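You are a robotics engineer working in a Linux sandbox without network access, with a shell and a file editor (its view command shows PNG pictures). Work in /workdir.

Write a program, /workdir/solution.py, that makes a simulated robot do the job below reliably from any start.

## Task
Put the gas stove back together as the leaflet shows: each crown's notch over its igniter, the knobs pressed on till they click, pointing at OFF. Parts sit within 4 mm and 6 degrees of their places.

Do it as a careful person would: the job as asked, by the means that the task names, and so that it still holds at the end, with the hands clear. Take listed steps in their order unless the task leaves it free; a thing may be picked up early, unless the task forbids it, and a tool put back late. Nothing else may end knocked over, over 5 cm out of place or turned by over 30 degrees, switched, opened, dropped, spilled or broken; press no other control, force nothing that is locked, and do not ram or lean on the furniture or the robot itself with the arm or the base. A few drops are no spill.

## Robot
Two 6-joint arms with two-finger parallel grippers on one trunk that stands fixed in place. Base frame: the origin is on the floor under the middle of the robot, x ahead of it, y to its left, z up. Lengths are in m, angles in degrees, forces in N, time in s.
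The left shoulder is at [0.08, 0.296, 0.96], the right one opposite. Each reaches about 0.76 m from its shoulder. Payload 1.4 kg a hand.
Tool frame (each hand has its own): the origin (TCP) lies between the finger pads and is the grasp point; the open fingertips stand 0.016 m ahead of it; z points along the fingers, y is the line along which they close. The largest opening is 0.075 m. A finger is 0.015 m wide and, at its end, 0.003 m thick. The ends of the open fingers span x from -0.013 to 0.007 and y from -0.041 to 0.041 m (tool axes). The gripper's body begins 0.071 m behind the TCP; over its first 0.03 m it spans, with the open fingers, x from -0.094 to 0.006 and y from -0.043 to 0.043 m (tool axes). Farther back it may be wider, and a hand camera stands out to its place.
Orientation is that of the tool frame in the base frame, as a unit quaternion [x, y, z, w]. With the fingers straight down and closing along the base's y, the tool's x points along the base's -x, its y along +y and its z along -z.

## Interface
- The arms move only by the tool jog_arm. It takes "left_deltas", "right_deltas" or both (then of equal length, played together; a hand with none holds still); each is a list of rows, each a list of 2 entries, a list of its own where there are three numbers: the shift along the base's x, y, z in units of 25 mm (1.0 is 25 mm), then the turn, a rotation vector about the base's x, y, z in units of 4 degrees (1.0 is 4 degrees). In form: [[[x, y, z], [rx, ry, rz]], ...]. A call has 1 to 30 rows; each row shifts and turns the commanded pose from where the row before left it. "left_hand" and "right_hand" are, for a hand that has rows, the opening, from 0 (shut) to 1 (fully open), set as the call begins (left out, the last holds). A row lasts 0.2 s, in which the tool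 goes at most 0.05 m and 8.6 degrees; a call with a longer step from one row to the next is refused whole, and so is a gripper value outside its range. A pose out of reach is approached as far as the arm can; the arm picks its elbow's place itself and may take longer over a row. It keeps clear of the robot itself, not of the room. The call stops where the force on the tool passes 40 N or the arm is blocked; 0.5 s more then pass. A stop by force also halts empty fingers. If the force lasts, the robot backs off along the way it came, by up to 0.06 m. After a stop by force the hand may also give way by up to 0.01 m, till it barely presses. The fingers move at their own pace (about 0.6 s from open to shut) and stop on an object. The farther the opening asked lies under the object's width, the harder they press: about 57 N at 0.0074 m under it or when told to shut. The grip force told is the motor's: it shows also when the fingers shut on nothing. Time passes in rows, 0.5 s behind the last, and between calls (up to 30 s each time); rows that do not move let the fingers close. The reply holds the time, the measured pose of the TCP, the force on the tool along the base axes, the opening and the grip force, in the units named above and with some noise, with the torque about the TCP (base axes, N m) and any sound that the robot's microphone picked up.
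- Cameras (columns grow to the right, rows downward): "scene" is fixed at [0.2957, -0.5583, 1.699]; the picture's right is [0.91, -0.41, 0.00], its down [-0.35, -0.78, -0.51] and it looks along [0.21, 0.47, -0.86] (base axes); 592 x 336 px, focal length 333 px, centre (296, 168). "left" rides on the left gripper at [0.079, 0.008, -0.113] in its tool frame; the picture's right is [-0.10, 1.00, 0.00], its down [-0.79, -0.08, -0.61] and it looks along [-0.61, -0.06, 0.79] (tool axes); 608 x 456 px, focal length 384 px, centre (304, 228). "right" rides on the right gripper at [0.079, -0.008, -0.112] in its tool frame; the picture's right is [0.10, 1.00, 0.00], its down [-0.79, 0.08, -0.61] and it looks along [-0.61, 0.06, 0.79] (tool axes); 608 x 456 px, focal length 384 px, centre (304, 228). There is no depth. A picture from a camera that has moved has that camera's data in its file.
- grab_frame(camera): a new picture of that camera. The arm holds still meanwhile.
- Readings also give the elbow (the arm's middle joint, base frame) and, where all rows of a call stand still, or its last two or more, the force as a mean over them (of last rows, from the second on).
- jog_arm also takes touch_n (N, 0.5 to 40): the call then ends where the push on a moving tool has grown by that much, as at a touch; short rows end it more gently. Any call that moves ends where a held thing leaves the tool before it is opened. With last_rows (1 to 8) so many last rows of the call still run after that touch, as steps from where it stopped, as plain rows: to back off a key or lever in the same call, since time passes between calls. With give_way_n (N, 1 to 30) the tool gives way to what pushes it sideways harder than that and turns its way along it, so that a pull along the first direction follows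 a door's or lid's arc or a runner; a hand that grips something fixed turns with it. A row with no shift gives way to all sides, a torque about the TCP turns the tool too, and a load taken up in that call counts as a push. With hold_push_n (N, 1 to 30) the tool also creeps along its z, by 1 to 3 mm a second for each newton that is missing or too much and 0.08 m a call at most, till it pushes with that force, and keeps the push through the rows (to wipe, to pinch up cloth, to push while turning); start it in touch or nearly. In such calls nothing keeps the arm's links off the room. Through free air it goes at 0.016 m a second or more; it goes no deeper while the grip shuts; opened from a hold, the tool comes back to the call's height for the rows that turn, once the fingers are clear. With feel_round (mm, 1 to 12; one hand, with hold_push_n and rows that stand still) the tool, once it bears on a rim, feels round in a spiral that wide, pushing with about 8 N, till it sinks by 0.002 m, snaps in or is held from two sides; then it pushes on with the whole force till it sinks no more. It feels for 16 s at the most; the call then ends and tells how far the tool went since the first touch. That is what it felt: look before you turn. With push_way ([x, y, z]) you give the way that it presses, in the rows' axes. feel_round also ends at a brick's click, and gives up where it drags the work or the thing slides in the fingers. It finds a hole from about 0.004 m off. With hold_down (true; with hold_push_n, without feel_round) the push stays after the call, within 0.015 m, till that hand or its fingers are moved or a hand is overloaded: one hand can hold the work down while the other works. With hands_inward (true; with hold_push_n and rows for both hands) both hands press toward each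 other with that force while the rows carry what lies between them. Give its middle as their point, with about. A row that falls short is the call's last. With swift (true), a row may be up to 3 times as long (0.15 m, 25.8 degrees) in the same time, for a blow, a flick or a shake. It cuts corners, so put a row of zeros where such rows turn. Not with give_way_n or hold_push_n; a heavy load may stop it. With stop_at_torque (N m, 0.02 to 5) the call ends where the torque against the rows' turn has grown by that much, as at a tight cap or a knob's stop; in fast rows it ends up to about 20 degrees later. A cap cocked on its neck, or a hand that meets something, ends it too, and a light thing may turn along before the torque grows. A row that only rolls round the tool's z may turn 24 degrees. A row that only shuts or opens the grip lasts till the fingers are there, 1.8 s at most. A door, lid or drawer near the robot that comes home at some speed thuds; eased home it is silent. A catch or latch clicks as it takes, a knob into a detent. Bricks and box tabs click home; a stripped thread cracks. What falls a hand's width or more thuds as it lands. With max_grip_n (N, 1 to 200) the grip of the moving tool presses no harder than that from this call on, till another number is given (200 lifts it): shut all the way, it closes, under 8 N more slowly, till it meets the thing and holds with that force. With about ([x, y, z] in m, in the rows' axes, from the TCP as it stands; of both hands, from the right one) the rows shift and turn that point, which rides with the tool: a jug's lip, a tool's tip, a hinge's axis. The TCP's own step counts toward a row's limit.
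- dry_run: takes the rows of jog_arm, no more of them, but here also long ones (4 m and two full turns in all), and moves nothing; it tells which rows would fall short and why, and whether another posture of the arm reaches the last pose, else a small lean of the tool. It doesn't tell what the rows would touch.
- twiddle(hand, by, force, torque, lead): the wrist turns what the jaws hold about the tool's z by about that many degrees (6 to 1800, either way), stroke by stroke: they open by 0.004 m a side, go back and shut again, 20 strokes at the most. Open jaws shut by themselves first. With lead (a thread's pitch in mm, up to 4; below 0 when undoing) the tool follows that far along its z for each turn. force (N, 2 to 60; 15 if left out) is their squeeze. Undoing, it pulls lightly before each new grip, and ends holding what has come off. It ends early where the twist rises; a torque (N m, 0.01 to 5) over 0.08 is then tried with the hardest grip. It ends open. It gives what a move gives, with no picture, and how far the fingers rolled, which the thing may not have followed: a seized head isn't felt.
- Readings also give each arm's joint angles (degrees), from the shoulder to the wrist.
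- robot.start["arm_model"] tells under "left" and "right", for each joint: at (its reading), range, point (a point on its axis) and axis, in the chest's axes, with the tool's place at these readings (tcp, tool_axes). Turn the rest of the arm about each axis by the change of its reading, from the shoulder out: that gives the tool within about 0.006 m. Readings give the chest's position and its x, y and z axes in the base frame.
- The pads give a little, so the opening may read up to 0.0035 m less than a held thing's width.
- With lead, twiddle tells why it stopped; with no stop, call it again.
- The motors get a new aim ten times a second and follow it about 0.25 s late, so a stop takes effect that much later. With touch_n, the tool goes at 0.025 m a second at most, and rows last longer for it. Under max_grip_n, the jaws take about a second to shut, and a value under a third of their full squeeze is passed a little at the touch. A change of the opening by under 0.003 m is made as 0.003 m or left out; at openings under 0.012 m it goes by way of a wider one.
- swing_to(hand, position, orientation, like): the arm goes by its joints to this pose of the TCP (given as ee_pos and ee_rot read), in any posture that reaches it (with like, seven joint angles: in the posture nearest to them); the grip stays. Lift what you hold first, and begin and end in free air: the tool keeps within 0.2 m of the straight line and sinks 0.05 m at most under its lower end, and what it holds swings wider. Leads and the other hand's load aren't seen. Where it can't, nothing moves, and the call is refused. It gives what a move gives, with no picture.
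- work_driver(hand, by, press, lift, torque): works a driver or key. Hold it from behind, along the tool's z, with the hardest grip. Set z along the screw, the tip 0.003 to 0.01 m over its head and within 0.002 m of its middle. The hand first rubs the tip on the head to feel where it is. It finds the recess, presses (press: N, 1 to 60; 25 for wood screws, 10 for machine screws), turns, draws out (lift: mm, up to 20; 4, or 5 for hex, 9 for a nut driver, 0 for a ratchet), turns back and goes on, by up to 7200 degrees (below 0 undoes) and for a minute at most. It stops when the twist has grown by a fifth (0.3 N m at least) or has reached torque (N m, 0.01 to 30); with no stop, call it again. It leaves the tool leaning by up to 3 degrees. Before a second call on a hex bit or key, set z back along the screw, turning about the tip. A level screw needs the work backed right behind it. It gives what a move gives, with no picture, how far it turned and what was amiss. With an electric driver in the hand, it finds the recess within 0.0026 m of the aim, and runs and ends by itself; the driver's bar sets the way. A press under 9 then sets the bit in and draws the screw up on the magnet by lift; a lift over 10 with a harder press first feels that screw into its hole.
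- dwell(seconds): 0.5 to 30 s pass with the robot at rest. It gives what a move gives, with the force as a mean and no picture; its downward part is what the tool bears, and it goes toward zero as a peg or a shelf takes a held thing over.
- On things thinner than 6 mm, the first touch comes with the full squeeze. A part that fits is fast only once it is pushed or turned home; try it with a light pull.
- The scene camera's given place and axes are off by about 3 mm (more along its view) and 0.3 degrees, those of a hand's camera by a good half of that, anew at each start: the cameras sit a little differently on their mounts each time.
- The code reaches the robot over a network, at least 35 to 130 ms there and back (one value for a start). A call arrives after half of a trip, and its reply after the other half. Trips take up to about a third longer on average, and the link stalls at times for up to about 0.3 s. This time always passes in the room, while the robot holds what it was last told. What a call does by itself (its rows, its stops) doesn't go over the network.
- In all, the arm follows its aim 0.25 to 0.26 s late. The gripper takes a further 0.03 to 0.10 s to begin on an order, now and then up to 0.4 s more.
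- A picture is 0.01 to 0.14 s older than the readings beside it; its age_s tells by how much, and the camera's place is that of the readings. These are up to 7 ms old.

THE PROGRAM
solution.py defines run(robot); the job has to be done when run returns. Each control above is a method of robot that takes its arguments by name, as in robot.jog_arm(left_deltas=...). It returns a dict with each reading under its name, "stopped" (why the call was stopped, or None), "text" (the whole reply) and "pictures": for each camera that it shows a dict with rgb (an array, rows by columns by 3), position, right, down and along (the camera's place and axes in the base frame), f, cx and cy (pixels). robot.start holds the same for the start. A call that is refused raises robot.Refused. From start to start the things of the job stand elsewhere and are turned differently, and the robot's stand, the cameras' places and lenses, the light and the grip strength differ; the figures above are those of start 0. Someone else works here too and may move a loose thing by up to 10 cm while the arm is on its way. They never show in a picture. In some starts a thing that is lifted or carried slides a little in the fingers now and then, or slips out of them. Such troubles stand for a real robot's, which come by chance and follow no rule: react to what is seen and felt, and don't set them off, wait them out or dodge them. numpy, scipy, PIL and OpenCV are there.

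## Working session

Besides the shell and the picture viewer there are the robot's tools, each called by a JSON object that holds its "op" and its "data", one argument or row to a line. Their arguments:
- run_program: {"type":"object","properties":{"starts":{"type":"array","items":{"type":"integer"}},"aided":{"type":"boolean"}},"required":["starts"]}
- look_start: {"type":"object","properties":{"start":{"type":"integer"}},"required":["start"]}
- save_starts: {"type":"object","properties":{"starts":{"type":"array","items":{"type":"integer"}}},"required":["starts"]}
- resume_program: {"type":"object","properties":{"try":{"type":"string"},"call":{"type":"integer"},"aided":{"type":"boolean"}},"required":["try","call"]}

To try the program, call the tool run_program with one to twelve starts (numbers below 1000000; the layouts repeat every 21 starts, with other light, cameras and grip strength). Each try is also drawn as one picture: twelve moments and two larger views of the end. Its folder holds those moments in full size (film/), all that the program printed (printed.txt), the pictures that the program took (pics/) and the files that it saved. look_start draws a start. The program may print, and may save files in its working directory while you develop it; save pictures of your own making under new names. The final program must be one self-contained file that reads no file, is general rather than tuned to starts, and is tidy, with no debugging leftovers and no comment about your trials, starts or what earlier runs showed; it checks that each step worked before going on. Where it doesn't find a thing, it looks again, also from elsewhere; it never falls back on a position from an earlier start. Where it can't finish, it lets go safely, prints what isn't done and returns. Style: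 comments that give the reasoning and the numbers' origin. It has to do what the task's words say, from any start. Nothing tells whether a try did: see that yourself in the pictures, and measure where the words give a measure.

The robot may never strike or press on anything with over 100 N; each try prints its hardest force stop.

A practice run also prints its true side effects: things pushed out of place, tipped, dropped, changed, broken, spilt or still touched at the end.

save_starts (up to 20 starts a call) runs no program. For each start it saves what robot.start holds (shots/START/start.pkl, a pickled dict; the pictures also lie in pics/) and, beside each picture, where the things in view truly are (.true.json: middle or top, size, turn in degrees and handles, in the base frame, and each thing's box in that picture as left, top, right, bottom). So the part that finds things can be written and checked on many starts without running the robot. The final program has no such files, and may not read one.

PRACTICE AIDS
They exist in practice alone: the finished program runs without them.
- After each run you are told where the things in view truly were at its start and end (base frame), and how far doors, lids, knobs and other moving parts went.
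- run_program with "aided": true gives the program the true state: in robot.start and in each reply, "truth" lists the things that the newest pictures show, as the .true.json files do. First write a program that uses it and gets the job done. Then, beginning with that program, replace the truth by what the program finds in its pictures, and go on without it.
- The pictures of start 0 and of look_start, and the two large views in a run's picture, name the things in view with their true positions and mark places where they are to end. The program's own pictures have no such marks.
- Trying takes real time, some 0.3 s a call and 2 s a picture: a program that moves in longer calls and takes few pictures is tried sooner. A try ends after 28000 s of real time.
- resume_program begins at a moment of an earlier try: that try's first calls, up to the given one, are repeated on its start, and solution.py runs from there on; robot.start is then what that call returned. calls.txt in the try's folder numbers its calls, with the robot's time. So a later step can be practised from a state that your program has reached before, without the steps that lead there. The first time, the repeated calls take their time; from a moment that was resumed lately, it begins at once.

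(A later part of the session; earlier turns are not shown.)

```bash
cd /workdir; cat src/c_vision.py; cat src/d_arm.py
```

```text
# ---------------------------------------------------------------- pictures

# What the hand hides of its own camera's picture: corners of a finger (tool axes, y from its
# pad) and of the rack that drives it.
FINGER = np.array([(7, 2.6, 14.4), (7, 7.8, -16), (7, 26.5, -59), (7, 27, -68), (-40, 25, -70),
                   (-60, 0, -63), (-6.8, 0, 14.4), (7, 0, 14.4)]) * MM
RACK = np.array([(5, -35, -66), (5, 26, -66), (5, 26, -85), (5, -35, -85)]) * MM


def camera_pose(picture):
    axes = np.array([picture["right"], picture["down"], picture["along"]]).T
    return pose(Rotation.from_matrix(axes), picture["position"])


def sample(image, pixels):
    pixels = pixels.astype(np.float32)
    return cv2.remap(image, pixels[..., 0], pixels[..., 1], cv2.INTER_LINEAR, borderMode=cv2.BORDER_REPLICATE)


def correlate(image, kernel):
    return cv2.filter2D(np.float32(image), -1, np.float32(kernel), borderType=cv2.BORDER_CONSTANT)


class View:
    """A hand camera's picture with a mask of what is not to be trusted in it."""

    def __init__(self, picture, arm):
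        self.rgb = picture["rgb"].astype(np.float32)
        self.gray = self.rgb @ np.float32([0.2, 0.5, 0.3])
        self.focal, self.centre = picture["f"], np.array([picture["cx"], picture["cy"]]) - 0.5
        self.arm, self.gap = arm, arm.gap
        self.reading = camera_pose(picture) @ inv(arm.given_mount)
        self.unmask()

    @property
    def camera(self):
        return self.arm.true(self.reading) @ self.arm.mount

    def unmask(self, fingers_too=False):
        """Leaves only the picture's border and the hand masked."""
        self.mask = np.pad(np.zeros(np.array(self.gray.shape) - 6, np.uint8), 3, constant_values=1)
        self.mask[-50:] = 1  # the gripper's body
        if not fingers_too:
            hand, near = inv(self.arm.mount), np.sign(self.arm.mount[Y, 3])
            for outline, side in ((FINGER, 1), (FINGER, -1), (RACK, near)):
                self.cover(apply(hand, (outline + [0, self.gap / 2, 0]) * [1, side, 1]), 4, convex=False)

    def project(self, points):
        return self.focal * points[..., :2] / np.maximum(points[..., 2:], MM) + self.centre

    def clear(self, pixels):
        at = np.clip(pixels.round(), 0, np.array(self.mask.shape[::-1]) - 1).astype(int)
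        return self.mask[at[..., 1], at[..., 0]] == 0

    def cover(self, points, margin, convex=True):
        """Masks the polygon of these points (camera axes) and a margin in pixels."""
        if points[:, Z].min() > 10 * MM:
            polygon = self.project(points).round().astype(np.int32)
            polygon = cv2.convexHull(polygon) if convex else polygon
            cv2.fillPoly(self.mask, [polygon], 1)
            cv2.polylines(self.mask, [polygon], True, 1, 2 * margin)

    def cover_solids(self, bodies, T, margin=5):
        """Masks solids whose pose in the camera's axes is T."""
        for s in bodies:
            self.cover(apply(T, corners(s)), margin)

    def cover_parts(self, parts, margin=5):
        for part in parts:
            self.cover_solids(part.kind.bodies, inv(self.camera) @ part.T, margin)

    def trace(self, T, edges):
        """The pixels of the edge samples of a model at pose T, and their normals."""
        points = apply(T, edges[:, :3])
        pixels = self.project(points)
        along = unit(self.project(points + 0.1 * MM * edges[:, 3:6] @ T[:3, :3].T) - pixels)
        return pixels, np.c_[-along[:, 1], along[:, 0]]

    def seek(self, pixels, normals, contrast, reach):
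        """How far along each normal the nearest strong edge lies, and its relative contrast."""
        steps = np.arange(-reach - 6, reach + 6.01, 0.5)
        spots = pixels[:, None] + normals[:, None] * steps[:, None]
        aside = (normals[:, ::-1] * [1, -1])[:, None]
        profile = sum(sample(self.rgb, spots + k * aside) for k in (-1.2, 0, 1.2)) / 3
        slope = 2 * gaussian_filter1d(profile, 1.6, axis=1, order=1)

        def rate(slope):
            # Colour is more blurred than brightness, so it counts only where the contrast is unknown.
            return np.where(contrast[:, None] == 0, norm(slope, axis=2) / np.sqrt(3),
                            slope @ [0.2, 0.5, 0.3] * contrast[:, None])

        # Shadows, glare and wood grain are soft: only what is sharper than 3 pixels tells of an edge.
        score, soft = rate(slope), rate(gaussian_filter1d(slope, 6, axis=1))
        relative = (score - np.maximum(soft, 0)) / (gaussian_filter1d(profile.mean(2), 3, axis=1) + 25)
        peak = (score[:, 1:-1] > score[:, :-2]) & (score[:, 1:-1] >= score[:, 2:])
        peak &= (np.abs(steps[1:-1]) <= reach) & self.clear(spots[:, 1:-1])
        merit = np.where(peak, relative[:, 1:-1] * np.exp(-0.5 * (steps[1:-1] / (0.8 * reach)) ** 2), 0)
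        rows, best = np.arange(len(pixels)), merit.argmax(1) + 1
        a, b, c = (score[rows, best + k] for k in (-1, 0, 1))
        offset = steps[best] + np.clip(0.25 * (a - c) / np.minimum(a - 2 * b + c, -1e-6), -0.5, 0.5)
        return offset, np.where(merit.max(1) > 0, relative[rows, best], 0)

    def find_words(self, T):
        """The printed words that are in plain view, as (point on the stove, pixel) pairs."""
        eye = inv(T)[:3, 3]
        for word in STOVE.words[~hidden(STOVE.words[:, :3], eye, STOVE.spindles, 8 * MM)]:
            distance = norm(eye - word[:3])
            if distance > 0.28 or eye[Z] < 0.33 * distance:
                continue
            xs, ys = np.meshgrid(np.linspace(-1, 1, 57) * word[3], np.linspace(-1, 1, 29) * word[4])
            window = np.stack([xs, ys, 0 * xs], -1) + word[:3]
            pixels = self.project(apply(T, window))
            if not self.clear(pixels).all():
                continue
            patch = sample(self.gray, pixels)
            paper = cv2.morphologyEx(cv2.GaussianBlur(patch, (0, 0), 1.5), cv2.MORPH_CLOSE, np.ones((21, 21)))
            ink = 1 - patch / (paper + 1)
            darkest = np.percentile(ink, 95)
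            if darkest > 0.08:
                weight = np.clip(ink - 0.15 * darkest, 0, None)[..., None]
                yield word[:3], self.project(apply(T, (window * weight).sum((0, 1)) / weight.sum()))


class Fit:
    """A model laid on a picture's edges, starting from the pose T (camera axes).

    sigma says how far the pose may be off along and about the model's own axes. Results:
    T, info (what the picture alone tells of the pose), seen (samples in view) and share
    (the part of them that lies within a pixel of an edge).
    """
    FAINT = 0.014  # relative contrast under which a slope is grain or shading

    def __init__(self, view, model, T, sigma, reaches=(8, 4, 2.5, 2), start=None, axes=np.eye(4)):
        self.T, self.share, self.seen, self.in_view = T if start is None else start, 0.0, 0, 0.0
        stiffness = adjoint(axes).T @ np.diag(sigma ** -2.0) @ adjoint(axes)
        for reach in reaches:
            edges = model.edges(inv(self.T)[:3, 3])
            pixels, normals = view.trace(self.T, edges)
            usable = view.clear(pixels)
            if usable.sum() < 8:
                return
            edges, pixels, normals = edges[usable], pixels[usable], normals[usable]
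            offset, strength = view.seek(pixels, normals, edges[:, 6], reach)
            points, targets = edges[:, :3], pixels + normals * offset[:, None]
            trust = np.clip(strength / self.FAINT - 1, 0, 1)
            if model is STOVE and reach <= 4:
                # A word fixes a point both ways, as well as four edge samples do.
                for point, pixel in view.find_words(self.T):
                    points, targets = np.vstack([points, point, point]), np.vstack([targets, pixel, pixel])
                    normals, trust = np.vstack([normals, np.eye(2)]), np.r_[trust, 4, 4]
            for step in range(5):
                seen = apply(self.T, points)
                miss = ((targets - view.project(seen)) * normals).sum(1)
                gain = np.c_[normals, -(normals * seen[:, :2]).sum(1) / seen[:, Z]] * view.focal / seen[:, Z:]
                gain = gain @ self.T[:3, :3]
                jacobian = np.c_[gain, np.cross(points, gain)]
                weight = trust / (1 + (miss / max(0.6, 0.5 * reach * 0.7 ** step)) ** 2) ** 2
                self.info = jacobian.T @ (jacobian * weight[:, None])
                pull = jacobian.T @ (weight * miss) + stiffness @ to_twist(inv(self.T) @ T)
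                self.T = self.T @ from_twist(np.linalg.solve(self.info + stiffness, pull))
        self.share = np.mean((np.abs(miss) < 1) & (trust > 0.3))
        self.seen, self.in_view = len(points), usable.mean()


class Slider:
    """Finds the small turn of the camera that best lays a model on the picture."""

    def __init__(self, view, reach):
        self.view, self.reach = view, reach
        smooth = cv2.GaussianBlur(np.log(view.gray + 25), (0, 0), 2.5)
        slopes = np.array([cv2.Sobel(smooth, -1, 1, 0), cv2.Sobel(smooth, -1, 0, 1)]) / 8 * (view.mask == 0)
        self.slopes = np.pad(slopes / (norm(slopes, axis=0) + 0.015), ((0, 0), (2 * reach,) * 2, (2 * reach,) * 2))

    def best(self, model, T, rolls=(0,)):
        view, reach = self.view, self.reach
        edges, tried = model.edges(inv(T)[:3, 3]), []
        for roll in rolls:
            rolled = turn(Z, roll) @ T
            pixels, normals = view.trace(rolled, edges)
            near = (np.abs(pixels - view.centre) < view.centre + reach - 1).all(1)
            score = np.zeros((reach + 1, reach + 1), np.float32)
            for (u, v), n, contrast in zip((pixels[near] + reach).round().astype(int),
                                           np.float32(normals[near]), edges[near, 6]):
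                patch = self.slopes[:, v:v + 2 * reach + 1:2, u:u + 2 * reach + 1:2]
                match = patch[0] * n[0] + patch[1] * n[1]
                score += (np.maximum(match, 0) if contrast > 0 else np.minimum(match, 0) if contrast else match) ** 2
            down, right = 2 * np.array(np.unravel_index(score.argmax(), score.shape)) - reach
            # Away from the picture's middle a turn shifts things some 10 % farther.
            tried.append((score.max(), from_twist(np.r_[0, 0, 0, -down, right, 0] * 0.9 / view.focal) @ rolled))
        return max(tried, key=lambda entry: entry[0])


def find_mark(view, kind, T):
    """The turn about its z at which the mark of a part at T stands out most, and by how much."""
    turns = np.arange(0, 360, 2)
    points = np.einsum("tij,knj->tkni", (T @ turn(Z, turns))[:, :3, :3], kind.mark) + T[:3, 3]
    pixels = view.project(points).reshape(len(turns), -1, 2)
    colour = np.log(sample(view.rgb, pixels) + 25).reshape(points.shape)
    score = norm(colour[:, 1:] - colour[:, :1], axis=-1).mean(2).min(1) * view.clear(pixels).all(1)
    score = gaussian_filter1d(score, 1.5, mode="wrap")
    best = turns[score.argmax()]
    return best, score.max() - score[np.abs(wrap(turns - best)) > 30].max()


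def fit_standing(view, kind, T, doubt=4):
    """Fits a part that stands upright near T (base frame, doubt in mm), whichever way it is turned."""
    sigma = spread((doubt, doubt, 2), (0.4, 0.4, 8))
    T = inv(view.camera) @ T
    scale = view.focal * MM / max(T[Z, 3], 0.05)  # pixels for a millimetre
    fit, clarity = Fit(view, kind, T, sigma, (max(4, doubt * scale), 4, 2.5)), 0
    if fit.share > 0.3:
        degrees = 0
        if kind.mark is not None:
            degrees, clarity = find_mark(view, kind, fit.T)
        start = fit.T @ turn(Z, degrees)
        fit = Fit(view, kind, T @ turn(Z, yaw_of(inv(T) @ start)), sigma, (4, 2.5, 2), start)
    fit.clarity = clarity
    return fit


def fit_fallen(view, kind, places):
    """Fits a part that has come to rest within some 5 cm of one of these places, upright or aslant."""
    points = np.vstack([corners(s) for s in kind.bodies])
    tilts = [np.eye(4)] + [turn(Z, way) @ turn(Y, kind.aslant) @ turn(Z, -way) for way in range(0, 360, 30)]
    rests = [shift(z=-apply(tilt, points)[:, Z].min()) @ tilt for tilt in tilts]
    yaws = np.arange(0, kind.period, kind.period / 8) if kind in (SUPPORT, KNOB) else [0]
    slider, back, sigma = Slider(view, 80), inv(view.camera), spread(8, 10)
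    tried = [slider.best(kind, back @ place @ rest @ turn(Z, yaw))
             for place in places for rest in rests for yaw in yaws]
    tried.sort(key=lambda entry: -entry[0])
    fits = []
    for _, T in tried[:16]:
        fit, clarity = Fit(view, kind, T, sigma, (12, 8, 5, 3)), 0
        if kind.mark is not None:
            degrees, clarity = find_mark(view, kind, fit.T)
            fit.T = fit.T @ turn(Z, degrees)
        fits.append(Fit(view, kind, fit.T, sigma, (5, 3, 2.5, 2)))
        fits[-1].clarity = clarity
    return max(fits, key=lambda fit: fit.share * min(1, fit.in_view / 0.6))


class Overhead:
    """The picture redrawn from above on level planes, to search for parts standing at one height."""
    CELL, CELLS = 1.5 * MM, 480

    def __init__(self, view, floor):
        self.view, self.floor, self.camera, self.fields = view, floor, view.camera, {}
        ahead = unit(self.camera[:2, Z] + self.camera[:2, Y])
        self.origin = self.camera[:2, 3] + 0.22 * ahead - self.CELL * self.CELLS / 2

    def field(self, height):
        """Each cell's edge as a complex number: twice its direction, of size up to 1; and where it is seen."""
        if height not in self.fields:
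            xs, ys = np.meshgrid(*(self.origin[:, None] + self.CELL * np.arange(self.CELLS)))
            points = apply(inv(self.camera), np.stack([xs, ys, np.full_like(xs, self.floor + height)], -1))
            pixels = self.view.project(points)
            # Farther off than 2.2 times the camera's height the view is too flat to tell anything.
            seen = self.view.clear(pixels) & (norm(points, axis=-1) < 2.2 * (self.camera[Z, 3] - self.floor))
            smooth = cv2.GaussianBlur(np.log(sample(self.view.rgb, pixels) + 25), (0, 0), 0.8)
            slope = (cv2.Sobel(smooth, -1, 1, 0) + 1j * cv2.Sobel(smooth, -1, 0, 1)) / 8
            edge = (slope ** 2).mean(2) / ((np.abs(slope) ** 2).mean(2) + 0.03 ** 2) * seen
            self.fields[height] = edge, seen.astype(np.float32)
        return self.fields[height]

    def match(self, edges):
        """How well level edge samples fit at each cell, from -1 to 1."""
        total = weight = 0
        for height in np.unique(edges[:, Z]):
            own, (edge, seen) = edges[edges[:, Z] == height], self.field(height)
            size = int(np.abs(own[:, :2]).max() / self.CELL) + 2
            kernel = np.zeros((2 * size + 1,) * 2, np.complex64)
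            columns, rows = (own[:, :2] / self.CELL).round().astype(int).T + size
            np.add.at(kernel, (rows, columns), -(own[:, 3] + 1j * own[:, 4]) ** 2)
            total = total + correlate(edge.real, kernel.real) + correlate(edge.imag, kernel.imag)
            weight = weight + correlate(seen, np.abs(kernel))
        return total / np.maximum(weight, 0.75 * len(edges))

    def candidates(self, kind, count=4):
        """Poses (base frame) at which the outline of this kind of part shows best."""
        if kind.rims:
            yaws, shapes = [0], [np.vstack([ring(0, 0, r, z, int(4000 * r), 0) for r, z in kind.rims])]
        else:
            yaws = np.arange(0, kind.period, 5)
            sides = np.vstack([line((*a, kind.frame / 2), (*b, kind.frame / 2), 50, 0, 0)
                               for half in (kind.inner - MM, kind.outer + MM)
                               for a, b in rectangle(-half, half, -half, half)])
            shapes = [np.c_[apply(turn(Z, yaw), sides[:, :3]), apply(turn(Z, yaw), sides[:, 3:6])] for yaw in yaws]
        scores = np.array([self.match(shape) for shape in shapes])
        best = scores.max(0)
        rows, columns = np.nonzero((best == cv2.dilate(best, np.ones((21, 21)))) & (best > 0.3))
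        order = np.argsort(-best[rows, columns])[:count]
        return [level(*(self.origin + self.CELL * np.array([c, r])), self.floor, yaws[scores[:, r, c].argmax()])
                for r, c in zip(rows[order], columns[order])]


# ---------------------------------------------------------------- arms

# Link lengths and the forearm's crank (degrees), read off robot.start["arm_model"].
HIP, UPPER_ARM, FOREARM, WRIST, CRANK = 0.02, 0.264, 0.2523, 0.074, 13.8
WRIST_TO_TCP = shift(0.0445, 0, 0.1663)
OPEN, PADS_GIVE = 75 * MM, 4 * MM
# Swivel, shoulder, elbow, pitch, side, roll: a few degrees inside what the robot will do.
LOWEST = np.array([-120, -88, 34, -83, -85, -117])
HIGHEST = np.array([120, 118, 172, 83, 85, 117])
STIFFNESS = np.array([70, 70, 70, 8.7, 8.7, 8.7])  # N m per radian, from force against command
PLAY = 7 * MM  # how far friction alone lets a command run ahead of the hand
FRICTION = 1.5  # the same as a force, in newtons


def hand_pose(position, heading, lean):
    """Fingers down, closing square to the heading, then leaning toward the heading."""
    return shift(*position) @ turn(Z, heading) @ turn(Y, 180 - np.asarray(lean))


class Arm:
    # The gap between read and true pose: an offset for each joint (degrees), a share of its
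    # travel, sag of shoulder and elbow, and a twist of the tool. These are their spreads.
    ERROR_SPREAD = np.r_[0.7, 0.7, 0.7, 3, 3, 3, [0.01] * 6, 1.5, 1.5, spread(2.5, 0.3)]

    def __init__(self, robot, name):
        self.robot, self.name = robot, name
        self.side = 1 if name == "left" else -1
        start = robot.start
        self.base = np.array(start["chest position"]) + [*start["arm_model"][name]["point"][0][:2], 0]
        self.clicks, self.load = 0, None
        self.held = self.source = None  # the load's pose in the hand; the hand's pose when it took it
        self.note(start)
        self.given_mount = self.mount = inv(self.reading) @ camera_pose(start["pictures"][name])
        self.errors = np.zeros(len(self.ERROR_SPREAD))
        self.mount_share = 0.6

    def note(self, reply):
        self.reply = reply
        self.reading = pose(Rotation.from_quat(reply[self.name + "_ee_rot"]), reply[self.name + "_ee_pos"])
        self.gap, self.force = reply[self.name + "_finger_gap"], np.array(reply[self.name + "_force"])
        self.clicks += any(word in str(reply.get("heard")) for word in ("snap", "click"))

    def forward(self, q):
        q = np.moveaxis(q, -1, 0)
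        return (shift(*self.base) @ turn(Z, q[0]) @ shift(HIP) @ turn(Y, q[1]) @ shift(z=UPPER_ARM)
                @ turn(Y, q[2] - CRANK) @ shift(z=FOREARM) @ turn(Y, q[3] + CRANK) @ shift(z=WRIST)
                @ turn(X, q[4]) @ turn(Z, q[5]) @ WRIST_TO_TCP)

    def joints(self, T):
        """Joint angles for a pose, elbow up; out of reach gives a straight elbow."""
        wrist = (T @ inv(WRIST_TO_TCP))[..., :3, 3] - self.base
        swivel = np.degrees(np.arctan2(wrist[..., Y], wrist[..., X]))
        R = turn(Z, -swivel) @ T
        pitch = np.arctan2(R[..., 0, 2], -R[..., 2, 2])
        out = np.hypot(wrist[..., X], wrist[..., Y]) - HIP - WRIST * np.sin(pitch)
        up = wrist[..., Z] + WRIST * np.cos(pitch)
        cosine = (out ** 2 + up ** 2 - UPPER_ARM ** 2 - FOREARM ** 2) / (2 * UPPER_ARM * FOREARM)
        bend = np.arccos(np.clip(cosine, -1, 1))
        lift = np.arctan2(FOREARM * np.sin(bend), UPPER_ARM + FOREARM * np.cos(bend))
        shoulder = np.degrees(np.arctan2(out, up) - lift)
        elbow = np.degrees(bend) + CRANK
        return np.stack([swivel, shoulder, elbow, 180 - np.degrees(pitch) - shoulder - elbow,
                         np.degrees(np.arcsin(np.clip(-R[..., 1, 2], -1, 1))),
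                         np.degrees(np.arctan2(R[..., 1, 0], R[..., 1, 1]))], -1)

    def true(self, reading, errors=None):
        """Where the hand truly is when it reads so."""
        e = self.errors if errors is None else errors
        q = self.joints(reading)
        fixed = q + e[:6] + e[6:12] * (q - [0, 45, 85, 20, 0, 0])
        lever = FOREARM * np.sin(np.radians(q[..., 1] + q[..., 2] - CRANK))
        fixed[..., 1] += e[12] * (lever + UPPER_ARM * np.sin(np.radians(q[..., 1])) - 0.4)
        fixed[..., 2] += e[13] * (lever - 0.2)
        return self.forward(fixed) @ inv(self.forward(q)) @ reading @ from_twist(e[14:])

    def reading_for(self, T):
        """What must be read for the hand to be truly at T."""
        reading = T
        for _ in range(4):
            reading = reading @ inv(self.true(reading)) @ T
        return reading

    @property
    def pose(self):
        return self.true(self.reading)

    def slack(self, T):
        """Degrees to the nearest joint limit at the true pose T; below 0 it is out of reach."""
        q = self.joints(self.reading_for(T))
        return np.minimum(q - LOWEST, HIGHEST - q).min(-1)

    def azimuth(self, point):
        return np.degrees(np.arctan2(point[Y] - self.base[Y], point[X] - self.base[X]))

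    def raised(self, T, height):
        """The pose T lifted to that height, and drawn in toward the shoulder as far as that takes."""
        inward = unit(self.base[:2] - T[:2, 3]) * np.arange(0, 0.2, 0.005)[:, None]
        tried = shift(*inward.T, max(0, height - T[Z, 3])) @ T
        return tried[np.minimum(self.slack(tried), min(2, self.slack(T))).argmax()]

    def leg(self, here, there, straight, pace=1.0):
        """Readings from one true pose to another, along a line or by the joints, easing in and out."""
        here, there = self.reading_for(here), self.reading_for(there)
        step = to_twist(inv(here) @ there)
        first, last = self.joints(here), self.joints(there)

        def path(count):
            shares = (1 - np.cos(np.linspace(0, np.pi, count + 1))) / 2
            if straight:
                return np.array([here @ from_twist(share * step) for share in shares])
            return self.forward(first + shares[:, None] * (last - first))

        # A row may go 50 mm and 8.6 degrees; pace 1 stays a fifth under that.
        fine = path(20)
        rates = to_twist(inv(fine[:-1]) @ fine[1:])
        need = 20 * max(norm(rates[:, :3], axis=1).max() / 0.04, np.degrees(norm(rates[:, 3:], axis=1).max()) / 7)
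        return path(int(np.ceil(need / pace)) + 1)

    def glide(self, here, there):
        """Readings from one to another close by, in rows of at most 12 mm or 3 degrees."""
        step = to_twist(inv(here) @ there)
        return [here @ from_twist(share * step) for share in np.linspace(0, 1, 3 + int(norm(step / spread(12, 3))))]

    def play(self, path, opening=None, rest=1, **options):
        """Shifts and turns the command as from each of these readings to the next."""
        path = np.array(path)
        if self.load and self.reply["stopped"] and len(path) > 1:
            # A stop takes back the command's lead, without which a loaded hand sags by up to 60 mm.
            behind = inv(self.winding((0, 0, self.load.kind.weight + FRICTION))) @ path[0]
            path = np.vstack([self.glide(behind, path[0]), path[1:]])
        rows = np.zeros((len(path) - 1 + rest, 2, 3))
        if len(path) > 1:
            turns = Rotation.from_matrix(path[1:, :3, :3] @ path[:-1, :3, :3].transpose(0, 2, 1))
            rows[:len(turns), 0] = np.diff(path[:, :3, 3], axis=0) / 0.025
            rows[:len(turns), 1] = turns.as_rotvec(degrees=True) / 4
        if opening is not None:
            options[self.name + "_hand"] = float(np.clip(opening / OPEN, 0, 1))
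        for first in range(0, len(rows), 30):
            self.note(self.robot.jog_arm(**{self.name + "_deltas": rows[first:first + 30].tolist()}, **options))
            if self.load:
                self.load.T = self.pose @ self.held
                if self.gap < self.load.kind.width - PADS_GIVE:
                    self.load = None
                    raise Upset("slipped out")
            if self.reply["stopped"] or any("out of reach" in key for key in self.reply):
                return False
        return True

    def go(self, T, straight=True, pace=1.0, **options):
        return self.play(self.leg(self.pose, T, straight, pace), **options)

    def set_fingers(self, opening):
        return self.play([self.reading], opening, rest=4)

    def winding(self, force):
        """The change of command that makes the soft joints exert that much more force (base axes).

        A command that merely lay lower would also push outward, by three quarters as much.
        """
        q = self.joints(self.reading)
        levers = (self.forward(q + np.degrees(1e-4) * np.eye(6)) - self.forward(q))[:, :3, 3] / 1e-4
        return self.forward(q + np.degrees(levers @ force / STIFFNESS)) @ inv(self.forward(q))

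    def exert(self, force, rest=0):
        return self.play(self.glide(self.reading, self.winding(force) @ self.reading), rest=rest)

    def rise(self, height):
        return self.go(shift(z=height) @ self.pose, pace=0.3)

    def lower(self, T, force=1.0):
        """Comes down on the true pose T, or on what is in the way; returns how far above T it ends.

        The steps shrink, as friction would swallow one that goes back up, and each corrects
        sideways. Where the hand stays behind, it pushes with up to that force, then eases off.
        """
        aim = command = self.reading
        lead = polishes = 0
        for _ in range(40):
            here = self.pose
            above = here[Z, 3] - T[Z, 3]
            miss = to_twist(inv(here) @ shift(z=above) @ T)
            # The hand gives some 5 mm for a newton.
            push = max(0, lead - PLAY) / ((self.winding((0, 0, 1)) @ here)[Z, 3] - here[Z, 3])
            aim = shift(z=self.reading[Z, 3] - aim[Z, 3]) @ aim
            if push > force:
                break
            if above > 0.7 * MM:
                step = np.clip(max(0.4 * above, 0.3 * lead), 1.2 * MM, 12 * MM)
            elif norm(miss[:3]) > 0.7 * MM and polishes < 4 and not push:
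                step, polishes = 0, polishes + 1
            else:
                break
            if not push:
                aim = aim @ from_twist(0.7 * miss)  # the whole miss would swing to and fro
            previous, command = command, self.winding((0, 0, -push)) @ shift(z=-min(lead, PLAY) - step) @ aim
            if not self.play(self.glide(previous, command), rest=2):
                return self.pose[Z, 3] - T[Z, 3]
            lead += step - (here[Z, 3] - self.pose[Z, 3])
        if push:
            self.play(self.glide(command, aim), rest=2)
        return self.pose[Z, 3] - T[Z, 3]

    def press(self, newtons):
        """Pushes straight down by the robot's own force control, and stays so."""
        return self.play([self.reading], rest=20, hold_push_n=newtons, push_way=[0, 0, -1])

    def relax(self):
        """Takes back a push, so that the hand stays put when it opens; by stages, so as never to pull."""
        self.press(1)
        for _ in range(3):
            self.exert(0.6 * self.force, rest=3)

    def look(self):
        return View(self.robot.grab_frame(camera=self.name)["pictures"][self.name], self)

    def check_mount(self, view):
        """Corrects the camera's place on the hand by where the open fingers show in its picture."""
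        view.unmask(fingers_too=True)
        fit = Fit(view, Fingers(view.gap), inv(self.given_mount), spread(1.7, 0.2), (16, 10, 6, 3, 2))
        if fit.share > self.mount_share:
            self.mount, self.mount_share = inv(fit.T), fit.share
        view.unmask()
```

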